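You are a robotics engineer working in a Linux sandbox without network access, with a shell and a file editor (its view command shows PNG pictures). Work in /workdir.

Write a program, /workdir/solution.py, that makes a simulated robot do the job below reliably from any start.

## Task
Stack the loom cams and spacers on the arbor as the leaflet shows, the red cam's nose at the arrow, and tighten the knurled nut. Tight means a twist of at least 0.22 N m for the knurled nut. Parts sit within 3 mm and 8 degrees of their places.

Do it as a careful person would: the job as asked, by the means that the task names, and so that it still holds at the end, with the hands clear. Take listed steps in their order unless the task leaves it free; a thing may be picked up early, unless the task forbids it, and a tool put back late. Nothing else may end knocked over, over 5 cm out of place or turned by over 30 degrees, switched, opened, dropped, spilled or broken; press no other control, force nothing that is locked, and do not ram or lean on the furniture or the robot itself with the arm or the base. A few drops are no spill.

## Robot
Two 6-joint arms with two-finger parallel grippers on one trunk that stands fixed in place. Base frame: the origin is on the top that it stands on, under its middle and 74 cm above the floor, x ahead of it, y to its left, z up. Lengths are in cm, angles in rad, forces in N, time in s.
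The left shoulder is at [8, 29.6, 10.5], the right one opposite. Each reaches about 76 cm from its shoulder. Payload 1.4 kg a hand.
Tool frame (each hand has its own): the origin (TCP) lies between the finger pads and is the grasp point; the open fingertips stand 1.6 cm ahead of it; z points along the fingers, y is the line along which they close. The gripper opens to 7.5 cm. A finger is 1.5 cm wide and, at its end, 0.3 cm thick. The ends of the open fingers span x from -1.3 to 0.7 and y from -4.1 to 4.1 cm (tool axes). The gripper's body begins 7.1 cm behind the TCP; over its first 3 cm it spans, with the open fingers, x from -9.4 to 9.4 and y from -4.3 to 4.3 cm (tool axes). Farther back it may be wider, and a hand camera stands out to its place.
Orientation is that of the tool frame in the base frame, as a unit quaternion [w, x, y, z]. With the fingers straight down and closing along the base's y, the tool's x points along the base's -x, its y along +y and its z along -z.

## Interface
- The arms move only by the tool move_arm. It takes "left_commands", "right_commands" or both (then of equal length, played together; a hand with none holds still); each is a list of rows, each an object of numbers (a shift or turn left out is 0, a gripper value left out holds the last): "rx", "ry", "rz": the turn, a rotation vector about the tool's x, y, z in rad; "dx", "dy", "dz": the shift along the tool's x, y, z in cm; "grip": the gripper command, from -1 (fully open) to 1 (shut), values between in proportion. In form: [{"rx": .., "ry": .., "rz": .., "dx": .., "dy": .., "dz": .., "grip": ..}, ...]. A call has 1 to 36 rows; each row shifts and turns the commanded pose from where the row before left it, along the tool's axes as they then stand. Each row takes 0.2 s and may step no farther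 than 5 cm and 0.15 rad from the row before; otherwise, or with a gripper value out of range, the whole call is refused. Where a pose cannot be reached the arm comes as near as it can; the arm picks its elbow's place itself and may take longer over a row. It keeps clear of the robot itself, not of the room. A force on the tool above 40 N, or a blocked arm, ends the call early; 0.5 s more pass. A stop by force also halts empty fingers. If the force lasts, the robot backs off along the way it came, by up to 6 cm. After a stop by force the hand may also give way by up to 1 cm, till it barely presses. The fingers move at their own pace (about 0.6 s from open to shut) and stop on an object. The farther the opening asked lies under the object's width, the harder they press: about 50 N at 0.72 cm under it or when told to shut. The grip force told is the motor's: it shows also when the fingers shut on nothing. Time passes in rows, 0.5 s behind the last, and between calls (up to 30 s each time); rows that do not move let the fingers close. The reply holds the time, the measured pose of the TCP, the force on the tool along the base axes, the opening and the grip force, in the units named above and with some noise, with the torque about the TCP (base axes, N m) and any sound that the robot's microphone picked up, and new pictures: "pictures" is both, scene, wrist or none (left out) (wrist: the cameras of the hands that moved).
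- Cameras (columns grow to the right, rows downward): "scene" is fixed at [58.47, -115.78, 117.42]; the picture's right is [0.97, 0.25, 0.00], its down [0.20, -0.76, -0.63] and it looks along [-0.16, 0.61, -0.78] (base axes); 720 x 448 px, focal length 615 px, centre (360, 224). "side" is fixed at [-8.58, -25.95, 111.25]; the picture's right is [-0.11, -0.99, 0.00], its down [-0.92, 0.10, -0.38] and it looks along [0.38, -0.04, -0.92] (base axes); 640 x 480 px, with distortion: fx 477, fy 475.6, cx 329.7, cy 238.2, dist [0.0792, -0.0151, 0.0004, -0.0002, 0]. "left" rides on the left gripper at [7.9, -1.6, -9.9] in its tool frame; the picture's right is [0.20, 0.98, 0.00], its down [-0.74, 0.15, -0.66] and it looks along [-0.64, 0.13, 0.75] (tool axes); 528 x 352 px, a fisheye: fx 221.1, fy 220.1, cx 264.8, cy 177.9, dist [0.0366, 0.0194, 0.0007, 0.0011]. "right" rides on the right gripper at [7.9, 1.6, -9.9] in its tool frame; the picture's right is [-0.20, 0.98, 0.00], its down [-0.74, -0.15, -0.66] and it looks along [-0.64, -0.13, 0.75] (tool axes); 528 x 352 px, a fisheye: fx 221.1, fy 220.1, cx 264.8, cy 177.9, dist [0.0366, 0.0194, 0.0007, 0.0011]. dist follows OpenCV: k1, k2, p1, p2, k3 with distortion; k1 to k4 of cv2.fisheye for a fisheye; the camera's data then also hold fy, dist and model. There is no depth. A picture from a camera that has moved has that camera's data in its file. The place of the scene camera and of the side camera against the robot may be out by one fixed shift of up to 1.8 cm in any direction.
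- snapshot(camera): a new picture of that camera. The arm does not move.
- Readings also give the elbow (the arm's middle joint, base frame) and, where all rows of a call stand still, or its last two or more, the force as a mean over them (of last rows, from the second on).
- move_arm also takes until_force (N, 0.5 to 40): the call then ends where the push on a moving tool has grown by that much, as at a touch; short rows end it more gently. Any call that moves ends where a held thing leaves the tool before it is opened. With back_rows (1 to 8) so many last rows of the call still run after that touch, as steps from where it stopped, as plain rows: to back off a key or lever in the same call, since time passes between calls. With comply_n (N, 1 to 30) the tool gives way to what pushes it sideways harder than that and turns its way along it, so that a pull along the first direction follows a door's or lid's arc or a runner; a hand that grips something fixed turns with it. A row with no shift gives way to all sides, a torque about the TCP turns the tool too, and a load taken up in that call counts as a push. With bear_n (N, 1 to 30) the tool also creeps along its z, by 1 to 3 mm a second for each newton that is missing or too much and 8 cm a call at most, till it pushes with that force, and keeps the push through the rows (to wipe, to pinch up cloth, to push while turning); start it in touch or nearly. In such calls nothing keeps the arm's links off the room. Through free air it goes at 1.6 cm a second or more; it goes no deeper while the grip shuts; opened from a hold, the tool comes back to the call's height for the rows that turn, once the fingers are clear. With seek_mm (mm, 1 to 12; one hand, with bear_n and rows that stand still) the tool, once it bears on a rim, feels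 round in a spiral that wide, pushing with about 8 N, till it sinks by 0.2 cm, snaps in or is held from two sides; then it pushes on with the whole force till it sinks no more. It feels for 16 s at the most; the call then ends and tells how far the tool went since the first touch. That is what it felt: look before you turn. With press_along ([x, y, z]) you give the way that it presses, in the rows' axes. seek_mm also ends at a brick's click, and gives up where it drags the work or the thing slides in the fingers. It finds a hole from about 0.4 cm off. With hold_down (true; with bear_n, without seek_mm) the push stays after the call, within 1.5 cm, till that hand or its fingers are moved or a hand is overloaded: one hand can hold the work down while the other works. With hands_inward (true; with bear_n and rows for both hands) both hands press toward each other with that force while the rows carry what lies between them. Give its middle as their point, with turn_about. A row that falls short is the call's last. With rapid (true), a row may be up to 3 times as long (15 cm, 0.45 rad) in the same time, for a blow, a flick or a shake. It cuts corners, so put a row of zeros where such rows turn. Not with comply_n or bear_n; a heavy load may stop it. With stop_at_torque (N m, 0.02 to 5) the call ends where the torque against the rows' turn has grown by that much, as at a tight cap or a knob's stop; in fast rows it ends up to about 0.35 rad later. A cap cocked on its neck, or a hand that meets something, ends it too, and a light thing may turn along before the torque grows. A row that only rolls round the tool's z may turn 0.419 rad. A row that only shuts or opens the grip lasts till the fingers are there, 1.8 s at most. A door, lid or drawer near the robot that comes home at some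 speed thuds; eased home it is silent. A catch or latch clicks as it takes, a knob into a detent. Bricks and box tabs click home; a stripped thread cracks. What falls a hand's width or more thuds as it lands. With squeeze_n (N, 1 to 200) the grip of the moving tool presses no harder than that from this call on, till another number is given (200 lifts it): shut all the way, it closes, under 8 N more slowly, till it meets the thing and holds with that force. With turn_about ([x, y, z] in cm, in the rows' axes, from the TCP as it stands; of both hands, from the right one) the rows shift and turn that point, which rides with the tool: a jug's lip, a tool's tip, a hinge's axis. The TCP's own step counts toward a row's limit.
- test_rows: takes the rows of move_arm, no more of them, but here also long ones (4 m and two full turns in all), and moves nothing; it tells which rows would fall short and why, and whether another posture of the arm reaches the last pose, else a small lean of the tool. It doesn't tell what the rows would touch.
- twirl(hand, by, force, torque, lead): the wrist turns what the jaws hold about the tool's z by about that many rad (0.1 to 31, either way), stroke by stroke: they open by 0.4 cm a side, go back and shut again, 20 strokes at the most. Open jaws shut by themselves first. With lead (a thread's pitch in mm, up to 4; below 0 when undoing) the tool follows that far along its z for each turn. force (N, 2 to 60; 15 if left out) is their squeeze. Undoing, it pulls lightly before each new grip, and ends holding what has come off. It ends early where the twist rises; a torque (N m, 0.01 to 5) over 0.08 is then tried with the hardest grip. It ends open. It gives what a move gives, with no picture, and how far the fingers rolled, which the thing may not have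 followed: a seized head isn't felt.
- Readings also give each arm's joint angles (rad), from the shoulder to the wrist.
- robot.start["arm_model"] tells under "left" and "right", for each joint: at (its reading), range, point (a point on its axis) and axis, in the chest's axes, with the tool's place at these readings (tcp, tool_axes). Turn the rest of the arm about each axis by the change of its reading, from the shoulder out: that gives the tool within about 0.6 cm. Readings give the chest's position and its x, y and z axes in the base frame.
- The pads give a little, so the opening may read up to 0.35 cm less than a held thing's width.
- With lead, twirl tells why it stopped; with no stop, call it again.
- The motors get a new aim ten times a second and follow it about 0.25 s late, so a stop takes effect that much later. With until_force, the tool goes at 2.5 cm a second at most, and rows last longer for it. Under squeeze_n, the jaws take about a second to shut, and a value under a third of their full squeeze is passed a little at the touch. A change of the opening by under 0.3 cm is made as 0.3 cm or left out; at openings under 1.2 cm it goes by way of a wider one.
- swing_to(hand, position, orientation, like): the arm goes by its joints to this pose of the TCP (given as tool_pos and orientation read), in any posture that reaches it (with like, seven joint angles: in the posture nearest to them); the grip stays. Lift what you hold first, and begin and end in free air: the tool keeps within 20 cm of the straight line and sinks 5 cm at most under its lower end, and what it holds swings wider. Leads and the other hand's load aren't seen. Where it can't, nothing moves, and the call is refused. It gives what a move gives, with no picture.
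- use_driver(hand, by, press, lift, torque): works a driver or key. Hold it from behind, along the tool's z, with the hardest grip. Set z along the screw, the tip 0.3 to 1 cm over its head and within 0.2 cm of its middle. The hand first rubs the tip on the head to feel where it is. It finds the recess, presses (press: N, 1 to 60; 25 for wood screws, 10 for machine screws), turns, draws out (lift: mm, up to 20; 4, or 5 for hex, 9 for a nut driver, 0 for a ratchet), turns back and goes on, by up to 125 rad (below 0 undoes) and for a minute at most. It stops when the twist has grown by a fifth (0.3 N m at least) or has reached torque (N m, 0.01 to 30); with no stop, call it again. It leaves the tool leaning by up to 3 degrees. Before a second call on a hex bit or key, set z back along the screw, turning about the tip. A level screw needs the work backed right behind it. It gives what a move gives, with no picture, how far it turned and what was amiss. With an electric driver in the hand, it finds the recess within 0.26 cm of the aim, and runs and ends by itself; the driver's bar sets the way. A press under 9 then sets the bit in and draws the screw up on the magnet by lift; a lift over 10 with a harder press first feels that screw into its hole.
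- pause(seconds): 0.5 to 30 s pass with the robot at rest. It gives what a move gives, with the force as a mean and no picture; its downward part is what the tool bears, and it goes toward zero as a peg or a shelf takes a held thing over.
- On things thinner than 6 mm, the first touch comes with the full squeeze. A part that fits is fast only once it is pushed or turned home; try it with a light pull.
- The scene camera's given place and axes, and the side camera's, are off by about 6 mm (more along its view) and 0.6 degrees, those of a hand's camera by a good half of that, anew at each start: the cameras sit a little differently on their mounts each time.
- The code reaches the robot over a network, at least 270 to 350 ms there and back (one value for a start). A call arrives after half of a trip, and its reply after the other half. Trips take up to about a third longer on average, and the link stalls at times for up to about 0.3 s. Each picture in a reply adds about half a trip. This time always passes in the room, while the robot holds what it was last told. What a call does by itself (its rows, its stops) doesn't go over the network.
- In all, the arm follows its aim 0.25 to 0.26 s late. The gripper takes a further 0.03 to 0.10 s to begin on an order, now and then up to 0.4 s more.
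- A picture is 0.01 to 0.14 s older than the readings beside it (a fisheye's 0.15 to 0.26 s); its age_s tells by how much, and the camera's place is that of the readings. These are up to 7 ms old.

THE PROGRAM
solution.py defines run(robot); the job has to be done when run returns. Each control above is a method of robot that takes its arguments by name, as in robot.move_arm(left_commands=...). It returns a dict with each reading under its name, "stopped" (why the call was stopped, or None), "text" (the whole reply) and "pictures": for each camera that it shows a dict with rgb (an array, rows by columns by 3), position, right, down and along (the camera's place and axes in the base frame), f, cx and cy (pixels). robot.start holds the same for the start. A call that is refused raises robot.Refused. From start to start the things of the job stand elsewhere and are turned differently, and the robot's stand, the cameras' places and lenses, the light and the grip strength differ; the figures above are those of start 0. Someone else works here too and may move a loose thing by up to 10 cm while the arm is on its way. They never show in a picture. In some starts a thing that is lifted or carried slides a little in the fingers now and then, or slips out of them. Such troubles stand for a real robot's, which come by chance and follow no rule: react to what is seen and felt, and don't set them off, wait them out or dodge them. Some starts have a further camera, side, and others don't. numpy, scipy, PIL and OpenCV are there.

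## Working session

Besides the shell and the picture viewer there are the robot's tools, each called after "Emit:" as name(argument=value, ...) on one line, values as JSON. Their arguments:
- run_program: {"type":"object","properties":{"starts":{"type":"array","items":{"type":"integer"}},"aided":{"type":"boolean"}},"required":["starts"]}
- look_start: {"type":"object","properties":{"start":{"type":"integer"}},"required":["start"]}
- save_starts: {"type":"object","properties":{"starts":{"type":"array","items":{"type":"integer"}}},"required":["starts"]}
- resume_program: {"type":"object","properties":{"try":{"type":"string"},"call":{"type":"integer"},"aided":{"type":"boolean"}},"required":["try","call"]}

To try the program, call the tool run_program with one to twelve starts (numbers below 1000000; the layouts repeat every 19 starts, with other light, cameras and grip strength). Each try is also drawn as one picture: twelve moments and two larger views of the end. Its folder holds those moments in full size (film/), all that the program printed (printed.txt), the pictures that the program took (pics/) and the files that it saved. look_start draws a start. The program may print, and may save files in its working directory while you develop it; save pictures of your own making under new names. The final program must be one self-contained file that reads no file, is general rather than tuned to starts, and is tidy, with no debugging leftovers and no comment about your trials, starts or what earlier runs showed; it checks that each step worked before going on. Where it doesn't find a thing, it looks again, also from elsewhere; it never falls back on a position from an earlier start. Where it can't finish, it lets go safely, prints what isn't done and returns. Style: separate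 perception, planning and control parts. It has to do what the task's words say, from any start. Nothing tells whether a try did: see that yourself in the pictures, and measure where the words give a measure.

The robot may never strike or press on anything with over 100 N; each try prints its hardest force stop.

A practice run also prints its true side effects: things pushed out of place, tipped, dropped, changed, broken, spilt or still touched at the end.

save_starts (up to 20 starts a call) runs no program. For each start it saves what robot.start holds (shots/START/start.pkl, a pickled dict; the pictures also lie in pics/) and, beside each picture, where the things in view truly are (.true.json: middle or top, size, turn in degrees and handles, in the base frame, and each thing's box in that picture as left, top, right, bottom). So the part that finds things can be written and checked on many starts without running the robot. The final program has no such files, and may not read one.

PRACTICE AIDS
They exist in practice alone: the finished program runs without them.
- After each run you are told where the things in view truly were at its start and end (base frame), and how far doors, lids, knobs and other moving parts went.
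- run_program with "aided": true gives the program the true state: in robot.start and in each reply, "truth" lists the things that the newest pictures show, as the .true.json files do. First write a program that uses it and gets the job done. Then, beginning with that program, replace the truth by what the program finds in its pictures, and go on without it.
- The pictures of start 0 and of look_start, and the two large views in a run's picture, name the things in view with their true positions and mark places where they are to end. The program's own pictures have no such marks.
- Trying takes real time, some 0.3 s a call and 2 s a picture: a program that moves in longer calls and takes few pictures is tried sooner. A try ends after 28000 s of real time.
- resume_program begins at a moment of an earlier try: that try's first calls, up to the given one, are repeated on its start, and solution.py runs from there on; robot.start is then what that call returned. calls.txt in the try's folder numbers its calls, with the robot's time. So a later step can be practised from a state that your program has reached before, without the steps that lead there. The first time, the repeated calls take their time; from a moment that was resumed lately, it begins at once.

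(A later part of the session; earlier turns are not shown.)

```bash
cd /workdir; wc -l dev/src/*.py; cat dev/src/a_head.py; cat dev/build.py; cat dev/rec.py dev/e3.py
```

```text
  189 dev/src/a_head.py
  440 dev/src/b_see.py
  287 dev/src/c_kin.py
  226 dev/src/d_plan.py
  117 dev/src/e_ctl.py
  145 dev/src/f_job.py
  272 dev/src/g_job.py
 1676 total
"""Stack the loom cams and spacers on the arbor as the leaflet shows and tighten the knurled nut.

The file has three parts.  PERCEPTION finds the base plate, the leaflet and the loose parts by fitting their
outlines to the pictures.  PLANNING holds the arm kinematics, the obstacles and the choice of grasps and paths.
CONTROL drives the soft arms by feedback and works through the leaflet's steps, checking each of them.

Lengths are in cm and angles in rad.  A pose is a 4 x 4 matrix.  A part's frame lies in its underside, on its
bore's axis, with x towards a cam's nose.  The plate's frame lies on the table, under the arbor, with x along
the arrow.
"""
import copy
import itertools
from dataclasses import astuple, dataclass, field, replace

import cv2
import numpy as np
from scipy.ndimage import gaussian_filter1d, maximum_filter
from scipy.sparse.csgraph import dijkstra
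from scipy.spatial import ConvexHull
from scipy.spatial.transform import Rotation

DEG = np.pi / 180
HANDS = ("left", "right")


@dataclass(frozen=True)
class Kind:
    """A sort of part: radius of its round body, height, radius (or half width) of its bore."""
    name: str
    radius: float
    height: float
    bore: float
    is_cam: bool = False


RED, YELLOW, GREEN, BLUE = (Kind(f"{colour} cam", 2.3, 1.2, 0.82, True) for colour in ("red", "yellow", "green", "blue"))
SPACER = Kind("spacer", 1.7, 1.2, 1.08)
COLLAR = Kind("thrust collar", 2.1, 1.0, 1.07)
NUT = Kind("knurled nut", 1.75, 1.8, 0.5)
UPTURNED_NUT = replace(NUT, bore=0.58)  # it shows the boss and the countersink of its underside
KINDS = (RED, YELLOW, GREEN, BLUE, SPACER, COLLAR, NUT)
NOSE_CENTRE, NOSE_RADIUS = 3.53, 1.15
BOSS_RADIUS = 1.42

# The leaflet's steps from the bottom up, with each cam's nose counted anticlockwise from the arrow.
STEPS = ((RED, 0), (SPACER, 0), (YELLOW, 90 * DEG), (SPACER, 0), (GREEN, 180 * DEG), (SPACER, 0),
         (BLUE, 270 * DEG), (COLLAR, 0), (NUT, 0))

PLATE_HALF, PLATE_TOP = (8.415, 5.43), 1.4
HUB_TOP, SHANK_HALF, SHANK_TOP, STUD_TOP = 3.0, 0.7, 12.2, 14.0
LEAFLET_HALF, LEAFLET_HEIGHT, LEAFLET_LEAN = (21, 9.65), 26.5, 30 * DEG
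FINGERTIP, FULL_OPENING = 1.6, 7.5


class Trouble(Exception):
    """A step did not work out; the message says what was seen or felt."""


# ======================================================================================================================
# Geometry
# ======================================================================================================================

def turn(axis, angle):
    """Rotation matrices about a coordinate axis (0, 1 or 2), for one angle or an array of them."""
    angle = np.asarray(angle, float)
    i, j = (axis + 1) % 3, (axis + 2) % 3
    matrix = np.zeros(angle.shape + (3, 3))
    matrix[..., axis, axis] = 1
    matrix[..., i, i] = matrix[..., j, j] = np.cos(angle)
    matrix[..., j, i] = np.sin(angle)
    matrix[..., i, j] = -np.sin(angle)
    return matrix


def make_pose(rotation, position):
    rotation = np.asarray(rotation, float)
    pose = np.zeros(rotation.shape[:-2] + (4, 4))
    pose[..., :3, :3], pose[..., :3, 3], pose[..., 3, 3] = rotation, position, 1
    return pose


def flat_pose(x, y, yaw=0.0, z=0.0):
    return make_pose(turn(2, yaw), (x, y, z))


def inverse(pose):
    return np.linalg.inv(pose)


def read_pose(readings, hand):
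    w, x, y, z = readings[f"{hand}_orientation"]
    return make_pose(Rotation.from_quat([x, y, z, w]).as_matrix(), readings[f"{hand}_tool_pos"])


def transform(pose, points):
    return np.asarray(points, float) @ np.swapaxes(pose[..., :3, :3], -1, -2) + (
        pose[..., None, :3, 3] if pose.ndim > 2 else pose[:3, 3])


def shifted(pose, offset):
    moved = pose.copy()
    moved[..., :3, 3] += offset
    return moved


def raised(pose, height):
    return shifted(pose, (0, 0, height))


def displaced(pose, twist):
    """The pose shifted by twist[:3] and turned about its own origin by twist[3:], both along the outer axes."""
    twist = np.asarray(twist, float)
    rotation = Rotation.from_rotvec(twist[..., 3:].reshape(-1, 3)).as_matrix().reshape(twist.shape[:-1] + (3, 3))
    return make_pose(rotation @ pose[..., :3, :3], pose[..., :3, 3] + twist[..., :3])


def twist_between(start, end):
    """The twist for which displaced(start, twist) is end."""
    rotation = Rotation.from_matrix(end[..., :3, :3] @ np.swapaxes(start[..., :3, :3], -1, -2))
    return np.concatenate([end[..., :3, 3] - start[..., :3, 3], rotation.as_rotvec()], -1)


def yaw_of(pose):
    return np.arctan2(pose[..., 1, 0], pose[..., 0, 0])


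def tilt_of(pose):
    return np.arccos(np.clip(pose[..., 2, 2], -1, 1))


def wrap(angle):
    return (angle + np.pi) % (2 * np.pi) - np.pi


def length(vectors):
    return np.linalg.norm(vectors, axis=-1)


def gap(a, b):
    """Distance between two poses as seen from above."""
    return length(a[..., :2, 3] - b[..., :2, 3])


def bearing(angle):
    angle = np.asarray(angle, float)
    return np.stack([np.cos(angle), np.sin(angle), 0 * angle], -1)


def arc(radius, z=0.0, centre=(0, 0), start=0.0, end=2 * np.pi, pieces=32):
    return radius * bearing(np.linspace(start, end, pieces + 1)) + (*centre, z)


def rectangle(left, right, front, back, z=0.0):
    return np.array([(right, front, z), (right, back, z), (left, back, z), (left, front, z), (right, front, z)])


def prism(foot, height):
    return np.vstack([foot, foot + (0, 0, height)])


def rod(start, end, radius):
    """Corner points round a rod with rounded ends."""
    start, axis = np.asarray(start, float), np.subtract(end, start)
    ring = arc(1.04 * radius, pieces=10)
    corners = np.vstack([prism(ring, length(axis)), prism(0.5 * ring - (0, 0, radius), length(axis) + 2 * radius)])
    return start + Rotation.align_vectors([axis], [(0, 0, 1)])[0].apply(corners)


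class Solid:
    """The convex hull of some points, as an obstacle or as a thing that hides others."""

    def __init__(self, corners):
        planes = np.unique(ConvexHull(corners).equations.round(6), axis=0)
        self.normals, self.offsets = planes[:, :3].T, planes[:, 3]
        self.low, self.high = np.min(corners, 0), np.max(corners, 0)

    def distance(self, points):
        """Never more than the true distance; negative inside."""
        return (points @ self.normals + self.offsets).max(-1)

    def hides(self, eye, points, margin):
        """Whether the solid, grown by the margin, lies between the eye and each point."""
        rays, middle = points - eye, (self.low + self.high) / 2 - eye
        slack = middle @ middle - (length(self.high - self.low) / 2 + margin) ** 2
        hidden = (rays @ middle) ** 2 > slack * np.einsum("...i,...i", rays, rays)
        height, rate = eye @ self.normals + self.offsets - margin, rays[hidden] @ self.normals + 1e-9
        shares = -height / rate
        hidden[hidden] = shares.max(-1, where=rate < 0, initial=0) < shares.min(-1, where=rate > 0, initial=1)
        return hidden
import glob,sys
def source(): return ''.join(open(f).read() for f in sorted(glob.glob('/workdir/dev/src/*.py')))
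if __name__=='__main__':
    s=source(); open('/workdir/dev/sol.py','w').write(s)
    if len(sys.argv)>1:
        extra=''.join('\n\n'+open(f).read() for f in sys.argv[1:] if f!='final')
        open('/workdir/solution.py','w').write(s+extra)
import pickle, time, traceback, os
np.set_printoptions(precision=2, suppress=True, linewidth=200)
REC=None
class Recorder:
    def __init__(s, robot):
        global REC
        s.robot=robot; s.start=robot.start; s.Refused=robot.Refused; s.log=[('start',{},robot.start)]; s.notes=[]; s.lines=[]; REC=s
    def __getattr__(s, name):
        def call(**k):
            r=getattr(s.robot,name)(**k); s.log.append((name,k,r))
            if r.get('stopped') or 'sound' in r.get('text','').lower() or 'heard' in r.get('text','').lower(): say('CALL',name,r.get('stopped'),[l for l in r['text'].split('\n') if 'sound' in l.lower() or 'heard' in l.lower()])
            return r
        return call
    def note(s,*a): s.notes.append((len(s.log)-1,*a))
    def save(s):
        for _,_,r in s.log:
            for p in (r.get('pictures') or {}).values():
                if not isinstance(p['rgb'],bytes): p['rgb']=cv2.imencode('.png',p['rgb'])[1].tobytes()
        pickle.dump((s.log,s.notes),open('log.pkl','wb')); open('say.txt','w').write('\n'.join(s.lines)+'\n')
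def say(*a,view=None,show=()):
    if REC is None: return
    t=[r.get('t') for _,_,r in REC.log[-3:] if r.get('t') is not None]
    line=f"{len(REC.log)-1} t{t[-1] if t else 0:.0f} "+' '.join(f'{x:.2f}' if isinstance(x,(float,np.floating)) else str(np.r_[x[:3],x[3:]/DEG]) if isinstance(x,np.ndarray) and x.shape==(6,) else str(x) for x in a); REC.lines.append(line)
    if JOB is not None and JOB.world.plate is not None: REC.note('state',get_state(JOB))
    if view is not None:
        pts=[]
        for O,pose in show:
            P=transform(pose,O.seen_from(transform(inverse(pose),view.eye))); pts.append((view.project(P),view.sees(P)))
        REC.note('view',line,view.pose.copy(),pts,[p for _,p in show])
JOB=None
def get_state(J):
    W=J.world; pp=lambda p:None if p is None else (KINDS.index(p.kind),p.pose.copy(),p.certainty,p.seen_closely)
    return dict(plate=W.plate,leaflet=W.leaflet,parts=[pp(p) for p in W.parts],stack=[KINDS.index(k) for k in W.stack],cov=J.cell.calibration.covariance.copy(),fixed=dict(J.cell.fixed_poses),
        arms=[dict(errors=a.model.errors.copy(),mount=a.model.mount,play=a.play,slack=a.slack,aim=a.aim,rest=a.rest,load=pp(a.load)) for a in J.cell.arms])
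def restore(R,run,call):
    import glob
    log,N=pickle.load(open(glob.glob(f'/workdir/runs/{run}*/log.pkl')[0],'rb')); now=R.robot.start; st=log[0][2]
    for p in st['pictures'].values(): p['rgb']=cv2.imdecode(np.frombuffer(p['rgb'],np.uint8),1)
    R.start=st; R.log[0]=('start',{},st); J=Job(R); S=[n for n in N if n[1]=='state' and n[0]<=call][-1][2]; W=J.world; pp=lambda p:None if p is None else Part(KINDS[p[0]],*p[1:])
    W.plate,W.leaflet,W.parts,W.stack=S['plate'],S['leaflet'],[pp(p) for p in S['parts']],[KINDS[k] for k in S['stack']]; J.cell.calibration.covariance=S['cov']; J.cell.fixed_poses=S['fixed']
    last=[r for _,_,r in log[:call+1] if 'left_joint angles' in r][-1]
    for a,s in zip(J.cell.arms,S['arms']):
        a.model.errors,a.model.mount,a.play,a.slack,a.aim,a.rest,a.load=s['errors'],s['mount'],s['play'],s['slack'],s['aim'],s['rest'],pp(s['load']); a.read(last)
    global JOB; JOB=J
    return J
def run(robot):
    global JOB
    R=Recorder(robot); msgs=[]
    try:
        JOB=J=Job(R); J.cell.prepare(); say('parts',[(p.kind.name[:3],p.pose[:2,3].round(1).tolist(),round(float(p.certainty),2)) for p in J.world.parts],J.world.plate[:2,3])
        for step in range(9):
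            for n in range(4):
                try: J.put_on(step); break
                except Trouble as e:
                    say('TROUBLE',e); print(step,len(R.log),str(e)[:90]); J.recover()
            else: break
        for a in J.cell.arms: J.cell.park(a)
    except Exception: print(traceback.format_exc()[-400:])
    print('stack',len(J.world.stack)); R.save()
```

```bash
cd /workdir; sed -n 1,420p dev/src/b_see.py
```

```text
# ======================================================================================================================
# PERCEPTION
# ======================================================================================================================

class View:
    """One picture, scaled so that the table is white, with its camera and the solids that hide parts of it."""
    GAMMA = 1.6

    def __init__(self, picture, pose, occluders, focus):
        self.lens, self.pose, self.on_hand = picture, pose, picture.get("model") == "fisheye"
        self.occluders = [solid for solid in occluders if solid.distance(self.eye) > 0.5]
        self.image = picture["rgb"].astype(np.float32)
        around = np.stack(np.meshgrid(*[np.arange(-24, 25, 3.0)] * 2, [0.0]), -1).reshape(-1, 3) + (*focus[:2], 0)
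        table = around[self.sees(around)]
        white = np.median(self.colours(table) if len(table) > 20 else self.image.reshape(-1, 3), 0)
        self.image = (self.image / np.maximum(white, 1).astype(np.float32)) ** self.GAMMA

    @property
    def eye(self):
        return self.pose[:3, 3]

    @staticmethod
    def told_pose(picture):
        axes = np.array([picture["right"], picture["down"], picture["along"]]).T
        return make_pose(Rotation.from_matrix(axes).as_matrix(), picture["position"])

    def project(self, points):
        x, y, z = np.moveaxis((points - self.eye) @ self.pose[:3, :3], -1, 0)
        k = self.lens.get("dist")
        if self.on_hand:
            out = np.hypot(x, y) + 1e-9
            angle = np.arctan2(out, z)
            scale = angle * np.polyval([*k[::-1], 1], angle ** 2) / out
            x, y = x * scale, y * scale
        else:
            x, y = x / np.maximum(z, 1e-3), y / np.maximum(z, 1e-3)
            if k is not None:
                r2 = np.minimum(x * x + y * y, 2)
                scale = np.polyval([k[4], k[1], k[0], 1], r2)
                x, y = (x * scale + 2 * k[2] * x * y + k[3] * (r2 + 2 * x * x),
                        y * scale + 2 * k[3] * x * y + k[2] * (r2 + 2 * y * y))
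        return np.stack([self.lens["f"] * x + self.lens["cx"], self.lens.get("fy", self.lens["f"]) * y + self.lens["cy"]], -1)

    def frames(self, points):
        """Whether points lie inside the picture."""
        pixels, size = self.project(points), np.array(self.image.shape[1::-1])
        inside = ((pixels > 3) & (pixels < size - 4)).all(-1)
        if self.on_hand:
            inside &= length(pixels - size / 2) < size[0] / 2 - 10
        return inside

    def sees(self, points, margin=0.2):
        seen = self.frames(points)
        for solid in self.occluders:
            seen[seen] = ~solid.hides(self.eye, points[seen], margin)
        return seen

    def behind(self, solids):
        """The same view with more things that hide others."""
        view = copy.copy(self)
        view.occluders = self.occluders + [solid for solid in solids if solid.distance(self.eye) > 0.5]
        return view

    def sample(self, pixels, image=None):
        image = self.image if image is None else image
        grid = np.clip(pixels, -9, 9999).astype(np.float32).reshape(len(pixels), -1, 2)
        values = cv2.remap(image, grid, None, cv2.INTER_LINEAR, borderMode=cv2.BORDER_REPLICATE)
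        return values.reshape(pixels.shape[:-1] + image.shape[2:])

    def colours(self, points):
        return self.sample(self.project(points))

    def pixels_per_cm(self, point):
        return self.lens["f"] / length(point - self.eye)


@dataclass
class Outline:
    """Points on a thing's edges.  Going along an edge, the side that has more of the contrast lies to the left."""
    points: np.ndarray
    tangents: np.ndarray
    contrasts: np.ndarray  # weights of red, green and blue; zeros where any change of colour counts
    walls: np.ndarray  # depth of the wall under a point: where it faces the camera, its foot is the edge

    @classmethod
    def along(cls, corners, contrast=(0, 0, 0), wall=0.0, spacing=0.35):
        points, tangents = [], []
        for start, step in zip(np.asarray(corners, float), np.diff(corners, axis=0)):
            count = max(1, int(length(step) / spacing))
            points += [start + step * (i + 1) / (count + 1) for i in range(count)]
            tangents += [step / length(step)] * count
        return cls(np.array(points), np.array(tangents), np.tile(contrast, (len(points), 1)), np.full(len(points), wall))

    def __add__(self, other):
        return Outline(*map(np.concatenate, zip(astuple(self), astuple(other))))

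    def colourless(self):
        return replace(self, contrasts=0 * self.contrasts)

    def seen_from(self, eye):
        facing = (np.cross(self.tangents, (0, 0, 1)) * (eye - self.points)).sum(1) > 0
        return self.points - np.outer(facing * self.walls, (0, 0, 1))


@dataclass
class Fit:
    """A fitted pose, the share of the outline that is in sight, and the share of that which lies on edges."""
    pose: np.ndarray
    in_sight: float
    support: float
    covariance: np.ndarray


def find_edges(view, points, tangents, contrasts, reach):
    """For each outline point, the best edge across it within so many pixels: its pixel, normal and strength."""
    pixels = view.project(points)
    along = view.project(points + 0.01 * tangents) - pixels
    along /= length(along)[:, None] + 1e-12
    across = along[:, ::-1] * (-1, 1)
    steps = np.arange(-reach - 3, reach + 3.1, 0.5)
    line = pixels[:, None] + steps[:, None] * across[:, None]
    profile = np.mean([view.sample(line + side * along[:, None]) for side in (-1, 0, 1)], 0)
    slope = -2 * gaussian_filter1d(profile, 1.6, axis=1, order=1)
    strength = np.where(contrasts.any(1)[:, None], (slope * contrasts[:, None]).sum(2), length(slope) / 1.7)
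    before, here, after = strength[:, :-2], strength[:, 1:-1], strength[:, 2:]
    steps = steps[1:-1]
    peaks = np.where((here >= before) & (here >= after) & (abs(steps) <= reach + 0.5), here, 0)
    best = np.arange(len(points)), (peaks * np.exp(-0.5 * (steps / reach) ** 2)).argmax(1)
    bend = np.minimum(before[best] - 2 * here[best] + after[best], -1e-6)
    offset = steps[best[1]] + 0.25 * np.clip((before[best] - after[best]) / bend, -2, 2)
    return pixels + offset[:, None] * across, across, peaks[best]


def doubts(*spreads):
    """The covariance of independent errors."""
    return np.diag(np.square(spreads))


def fit_outline(view, outline, guess, doubt, reach=8.0, start=None):
    """Moves an outline onto the picture's edges.  doubt is the guess's covariance, as a twist in its own axes."""
    nudges, prior = np.vstack([np.zeros(6), 1e-4 * np.eye(6)]), np.linalg.inv(doubt)
    twist = np.zeros(6) if start is None else twist_between(np.eye(4), inverse(guess) @ start)
    for width in [*np.geomspace(max(reach, 2.5), 2, 3 + int(reach / 4)), 2]:
        pose = guess @ displaced(np.eye(4), twist)
        local = outline.seen_from(transform(inverse(pose), view.eye))
        points = transform(pose, local)
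        seen = view.sees(points)
        edges, across, strength = find_edges(view, points, outline.tangents @ pose[:3, :3].T, outline.contrasts, width)
        used = seen & (strength > 0.02)
        if used.sum() < 6:
            return Fit(guess, seen.mean(), 0.0, doubt)
        for _ in range(3):
            pixels = view.project(transform(guess @ displaced(np.eye(4), twist + nudges), local[used]))
            misses = ((pixels - edges[used]) * across[used]).sum(-1)
            slopes = (misses[1:] - misses[0]) / 1e-4
            weights = np.minimum(strength[used] / 0.06, 1) / ((width / 3) ** 2 + 2 * misses[0] ** 2)
            information = (slopes * weights) @ slopes.T + prior
            twist -= np.linalg.solve(information, (slopes * weights) @ misses[0] + prior @ twist)
    support = (abs(misses[0]) < 1.0).sum() / seen.sum()
    return Fit(guess @ displaced(np.eye(4), twist), seen.mean(), support, np.linalg.inv(information))


DARK, PALE, TEAL = (-0.33, -0.33, -0.33), (0.6, 0.1, 0.3), (-1.6, 1.3, 0.3)
TINTS = {RED: (1, -0.5, -0.5), YELLOW: (0.5, 0.5, -1), GREEN: (-0.5, 1, -0.5), BLUE: (-0.5, -0.5, 1),
         SPACER: (0.2, 0, -2), COLLAR: DARK, NUT: (0, 0, 0)}


def rim(kind, z=0.0, inset=0.0):
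    """A part's outer edge, anticlockwise."""
    if not kind.is_cam:
        return arc(kind.radius - inset, z)
    flank = np.arccos((kind.radius - NOSE_RADIUS) / NOSE_CENTRE)
    back = arc(kind.radius - inset, z, start=flank, end=2 * np.pi - flank, pieces=28)
    return np.vstack([back, arc(NOSE_RADIUS - inset, z, (NOSE_CENTRE, 0), -flank, flank, 10), back[:1]])


def part_outline(kind):
    top, bore, tint = kind.height, kind.bore, TINTS.get(kind)
    if kind.is_cam:
        return (Outline.along(rim(kind, top, 0.05), tint)
                + Outline.along(rectangle(-bore, bore, -bore, bore, top)[::-1], tint))
    if kind.name == NUT.name:
        face = kind.radius if kind is NUT else BOSS_RADIUS
        return Outline.along(arc(face - 0.03, top)) + Outline.along(arc(bore, top, pieces=20), DARK)
    return Outline.along(rim(kind, top, 0.02), tint, top) + Outline.along(arc(bore, top, pieces=20))


def plate_outline():
    """The plate's edge, label, arrow, flange and bolts."""
    (x, y), z = PLATE_HALF, PLATE_TOP
    arrow = [(4.87, -0.5), (6.18, -0.5), (6.18, -1.41), (7.92, 0), (6.18, 1.41), (6.18, 0.5), (4.87, 0.5), (4.87, -0.5)]
    outline = (Outline.along(rectangle(-x, x, -y, y, z - 0.16), TEAL, spacing=0.5)
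               + Outline.along(rectangle(-3.515, 3.515, -5.3, -3.59, z)[:4], PALE)
               + Outline.along([(*corner, z) for corner in arrow], PALE)
               + Outline.along(arc(2.565, 1.92), PALE))
    for bolt in itertools.product((-7, 7), (-4, 4)):
        outline += Outline.along(arc(0.5, 1.73, bolt, pieces=10), PALE)
    return outline


def arbor_outline():
    """The shank's edges and the top of the stud."""
    outline = Outline.along(arc(0.4, STUD_TOP, pieces=14))
    for corner in itertools.product((-SHANK_HALF, SHANK_HALF), repeat=2):
        outline += Outline.along([(*corner, HUB_TOP + 0.4), (*corner, SHANK_TOP - 0.5)], spacing=0.7)
    return outline


def finger_outline():
    """The edges of the open fingers as a hand's camera sees them, in the tool's frame."""
    edge = np.array([(-4.16, 3.75, -4.0), (-0.52, 3.75, 1.23), (0.7, 3.9, 1.6), (0.8, 4.15, -0.2), (0.95, 4.33, -1.94),
                     (1.27, 5.38, -5.3)])
    return Outline.along(edge[::-1], DARK) + Outline.along(edge * (1, -1, 1), DARK)


OUTLINES = {kind: part_outline(kind) for kind in (*KINDS, UPTURNED_NUT)}
PLATE_OUTLINE, ARBOR_OUTLINE, FINGER_OUTLINE = plate_outline(), arbor_outline(), finger_outline()


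def fit_part(view, kind, guess, doubt, reach, start=None):
    """Fits a part's outline.  The metal parts mirror what is round them, so in the end any edge counts for them."""
    fit = fit_outline(view, OUTLINES[kind], guess, doubt, reach, start)
    return fit if kind.is_cam else fit_outline(view, OUTLINES[kind].colourless(), guess, doubt, 3, fit.pose)


class TopView:
    """A square of a level plane, cut from a picture and seen from straight above."""

    def __init__(self, view, centre, half_size, z, cell):
        self.cell, steps = cell, np.arange(-half_size, half_size, cell)
        self.points = np.stack(np.meshgrid(centre[0] + steps, centre[1] + steps, [z]), -1)[:, :, 0]
        image = np.where(view.frames(self.points)[..., None], view.colours(self.points), np.float32(1))
        self.hue, saturation, value = cv2.split(cv2.cvtColor(image, cv2.COLOR_RGB2HSV))
        self.saturation, self.brightness = saturation * value / (value + 0.06), image.mean(2)

    def tinted(self, hue, tolerance, saturation):
        """How far each cell has this hue, from 0 to 1."""
        off = abs((self.hue - hue + 180) % 360 - 180)
        return np.clip((tolerance - off) / 6, 0, 1) * np.clip(1.6 * self.saturation / saturation - 0.6, 0, 1)

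    def mean_over(self, values, figure, without=None):
        """The mean of the values over a convex figure set down at each cell, leaving out a figure within it."""
        half = int(abs(figure[:, :2]).max() / self.cell) + 2
        kernel = np.zeros((2 * half + 1,) * 2, np.uint8)
        for corners, ink in ((figure, 255), (without, 0)):
            if corners is not None:
                cv2.fillConvexPoly(kernel, np.int32(np.round(16 * (corners[:, :2] / self.cell + half))), ink, shift=4)
        return cv2.filter2D(values, -1, np.float32(kernel) / kernel.sum())

    def ring(self, values, inner, outer):
        return self.mean_over(values, arc(outer), arc(inner) if inner else None)

    def peaks(self, scores, least, apart):
        """The cells of the local maxima, highest first."""
        tops = np.argwhere((scores >= maximum_filter(scores, int(2 * apart / self.cell) + 1)) & (scores > least))
        return sorted(map(tuple, tops), key=lambda cell: -scores[cell])


def find_plate(view):
    """The best fit of the base plate's outline at the places that are coloured and shaped like it, or None."""
    top = TopView(view, (20, 0), 60, PLATE_TOP, 0.5)
    teal = top.tinted(158, 28, 0.3)
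    face = rectangle(-PLATE_HALF[0], PLATE_HALF[0], -PLATE_HALF[1], PLATE_HALF[1])
    yaws = np.arange(0, np.pi, 6 * DEG)
    scores = np.array([top.mean_over(teal, face @ spin.T) - top.mean_over(teal, 1.4 * face @ spin.T, face @ spin.T)
                       for spin in turn(2, yaws)])
    doubt = doubts(1.5, 1.5, 1.0, 0.06, 0.06, 0.15) if view.on_hand else doubts(1.5, 1.5, 1e-3, 1e-4, 1e-4, 0.15)
    fits = []
    for cell in top.peaks(scores.max(0), 0.15, 4)[:3]:
        point, yaw = top.points[cell], yaws[scores[:, cell[0], cell[1]].argmax()]
        fits += [fit_outline(view, PLATE_OUTLINE, flat_pose(*point[:2], yaw + half_turn), doubt,
                             1.2 * view.pixels_per_cm(point)) for half_turn in (0, np.pi)]
    return max(fits, key=lambda fit: fit.support * fit.in_sight ** 0.5, default=None)


# How dark the leaflet's print is, in squares of 2 cm.
LEAFLET_PRINT = np.array([list(row) for row in """
    011111111100000000000 101112000110001200000 001001000110001200011 056420032010320003200 276760344224542034420
    002430123134444202310 200034000230003400032 001100041000110003100 104300243101430015310 344310234114430023410
    322144100221210122210 101011000100630265561 006500032006763387772 014400033016675387782 244311343111232232231
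    """.split()], float)


def find_leaflet(view, guess, search):
    """The leaflet's pose within so many cm and rad of the guess, and how well its print matches there."""
    across, up = (grid.ravel() for grid in np.meshgrid(np.arange(-20, 21, 2.0), np.arange(29.4, 0, -2.0)))
    sheet = np.stack([across, up * np.sin(LEAFLET_LEAN) - LEAFLET_HALF[1], up * np.cos(LEAFLET_LEAN)], -1)
    darkness = -cv2.GaussianBlur(view.image.mean(2) ** (1 / view.GAMMA), (0, 0), 0.6 * view.pixels_per_cm(guess[:3, 3]))
    steps = np.array([2, 2, 4 * DEG])
    for _ in range(3):
        x, y, yaw = np.meshgrid(*[np.arange(-most, most + step / 2, step) for most, step in zip(search, steps)])
        poses = guess @ make_pose(turn(2, yaw.ravel()), np.c_[x.ravel(), y.ravel(), 0 * x.ravel()])
        points = transform(poses, sheet)
        seen = view.sees(points)
        pair = [np.where(seen, values - (values * seen).sum(1, keepdims=True) / (seen.sum(1, keepdims=True) + 1e-9), 0)
                for values in (view.sample(view.project(points), darkness), LEAFLET_PRINT.ravel())]
        scores = (pair[0] * pair[1]).sum(1) / (length(pair[0]) * length(pair[1]) + 1e-9) * seen.mean(1) ** 0.4
        guess, search, steps = poses[scores.argmax()], steps, steps / 2
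    return guess, scores.max()


@dataclass(eq=False)
class Part:
    """A loose part as a camera saw it, with a measure from 0 to 1 of how sure that is."""
    kind: Kind
    pose: np.ndarray
    certainty: float = 1.0
    seen_closely: bool = False

    @property
    def trust(self):
        return self.certainty * (2 if self.seen_closely else 1)

    @property
    def askew(self):
        """Whether it leans on something or stands on its edge."""
        return tilt_of(self.pose) > 10 * DEG

    @property
    def stands(self):
        return tilt_of(self.pose) > 65 * DEG

    def discs(self):
        """The middles of its round body and of a cam's nose."""
        half = self.kind.height / 2
        return transform(self.pose, [(0, 0, half), (NOSE_CENTRE * self.kind.is_cam, 0, half)])[:, :2]

    def overlaps(self, other):
        return length(self.discs()[:, None] - other.discs()).min() < 2.0


def fit_leaning(view, kind, guesses):
    """The best fit of a part whose tilt and height are not known well."""
    doubt = doubts(0.6, 0.6, 0.4, 0.15, 0.15, 0.3 if kind.is_cam else 1e-3)
    return max((fit_part(view, kind, guess, doubt, 0.6 * view.pixels_per_cm(guess[:3, 3])) for guess in guesses),
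               key=lambda fit: fit.support)


def which_way_up(view, fit, guess, doubt):
    """The nut's kind, upright or upturned, and the fit that goes with it, given its fit as an upright one."""
    other = fit_part(view, UPTURNED_NUT, guess, doubt, 0.6 * view.pixels_per_cm(guess[:3, 3]))
    return (UPTURNED_NUT, other) if other.support > max(fit.support, 0.7) else (NUT, fit)


CLOSE_RANGE = 30
HUES = {RED: (-2, 22), YELLOW: (54, 24), GREEN: (137, 17), BLUE: (230, 22), SPACER: (38, 26)}


def likeness(top, kind):
    """How much the cells of a top view look like the middle of such a part."""
    if kind is NUT:
        face, bore = top.ring(top.brightness, 0.9, 1.4), top.ring(top.brightness, 0, 0.3)
        darkest = -maximum_filter(-cv2.blur(top.brightness, (3, 3)), footprint=ring_cells(0.9, 1.3, top.cell))
        return (darkest - bore) / face * np.clip(2 - top.ring(top.saturation, 0.7, 1.5) / 0.16, 0, 1)
    if kind is COLLAR:
        face, table = top.ring(top.brightness, 1.1, 2.1), top.ring(top.brightness, 2.7, 3.4)
        return (1 - face / table) * np.clip(2 - top.ring(top.saturation, 1.1, 2.1) / 0.2, 0, 1)
    tinted = top.tinted(*HUES[kind], 0.5)
    return (top.ring(tinted, 1.15, kind.radius) - top.ring(tinted, kind.radius + 0.6, kind.radius + 1.2)
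            - 0.3 * top.ring(tinted, 0, 0.6))


def ring_cells(inner, outer, cell):
    steps = np.arange(-int(outer / cell), int(outer / cell) + 1) * cell
    return (np.hypot(*np.meshgrid(steps, steps)) >= inner) & (np.hypot(*np.meshgrid(steps, steps)) <= outer)


def nose_direction(top, kind, cell):
    yaws = np.arange(0, 2 * np.pi, 10 * DEG)
    nose = cv2.blur(top.tinted(*HUES[kind], 0.5), (int(1.6 / top.cell) | 1,) * 2)
    columns, rows = np.int32(np.round(NOSE_CENTRE / top.cell * bearing(yaws)[:, :2] + cell[::-1])).clip(0, len(nose) - 1).T
    return yaws[nose[rows, columns].argmax()]


def find_standing(view, top, kind, resting_height):
    """Parts of this kind that stand on their edges: lone oblong patches of its colour, or of the nut's knurl."""
    if kind is NUT:
        grey = view.image.mean(2) ** (1 / view.GAMMA) + 0.1
        ripple = cv2.blur(abs(cv2.blur(grey, (2, 2)) / cv2.blur(grey, (6, 6)) - 1), (3, 3))
        marks = np.minimum(view.sample(view.project(top.points), ripple) / 0.06, 1)
    else:
        marks = np.clip(2.5 - 4 * top.brightness, 0, 1) if kind is COLLAR else top.tinted(*HUES[kind], 0.5)
    scores = top.ring(marks, 0, 1.2) - 2 * top.ring(marks, kind.radius + 0.8, kind.radius + 1.6)
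    spins = turn(2, np.arange(0, 180, 10) * DEG)
    filled = np.array([top.mean_over(marks, rectangle(-0.6, 0.6, -2.2, 2.2) @ spin.T) for spin in spins])
    on_edge = make_pose(turn(1, 90 * DEG) @ turn(2, 90 * DEG), (-kind.height / 2, 0, kind.radius))
    for cell, place in places_of(view, top, top.peaks(scores, 0.45, 2.5), kind.radius, resting_height):
        ray = view.eye - place[:3, 3]
        if length(ray) < CLOSE_RANGE:
            pose = place @ make_pose(spins[filled[:, cell[0], cell[1]].argmax()], (0, 0, 0)) @ on_edge
            yield Part(kind, pose, 0.3 + 0.15 * scores[cell], ray[2] > 0.88 * length(ray))


def places_of(view, top, cells, height, resting_height):
    """Those cells that may show a part's point at this height, each with the place on the bench under that point."""
    for cell in cells:
        ray, z = top.points[cell] - view.eye, resting_height(top.points[cell])
        middle = view.eye + ray * (z + height - view.eye[2]) / ray[2]
        if not np.isnan(z) and -ray[2] > 0.3 * length(ray) and view.sees(middle[None])[0]:
            yield cell, flat_pose(*middle[:2], 0, z)


def fit_fallen(view, kind, fit, guess, doubt):
    """The kind and fit of a part that may lie upturned or lean on something, given its fit as one that lies flat."""
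    if kind is NUT:
        kind, fit = which_way_up(view, fit, guess, doubt)
    support = fit_part(view, kind, guess, doubt, 3, fit.pose).support
    if support < 0.75:
        leans = np.c_[np.tile((0, 0, 0.7), (6, 1)), 25 * DEG * bearing(np.arange(0, 360, 60) * DEG)]
        leaning = fit_leaning(view, kind, displaced(guess, leans))
        if leaning.support > max(support + 0.15, 0.75):
            return kind, leaning
    return kind, fit


def find_parts(view, centre, half_size, resting_height, fallen=None):
    """The loose parts in a square of the table.
```

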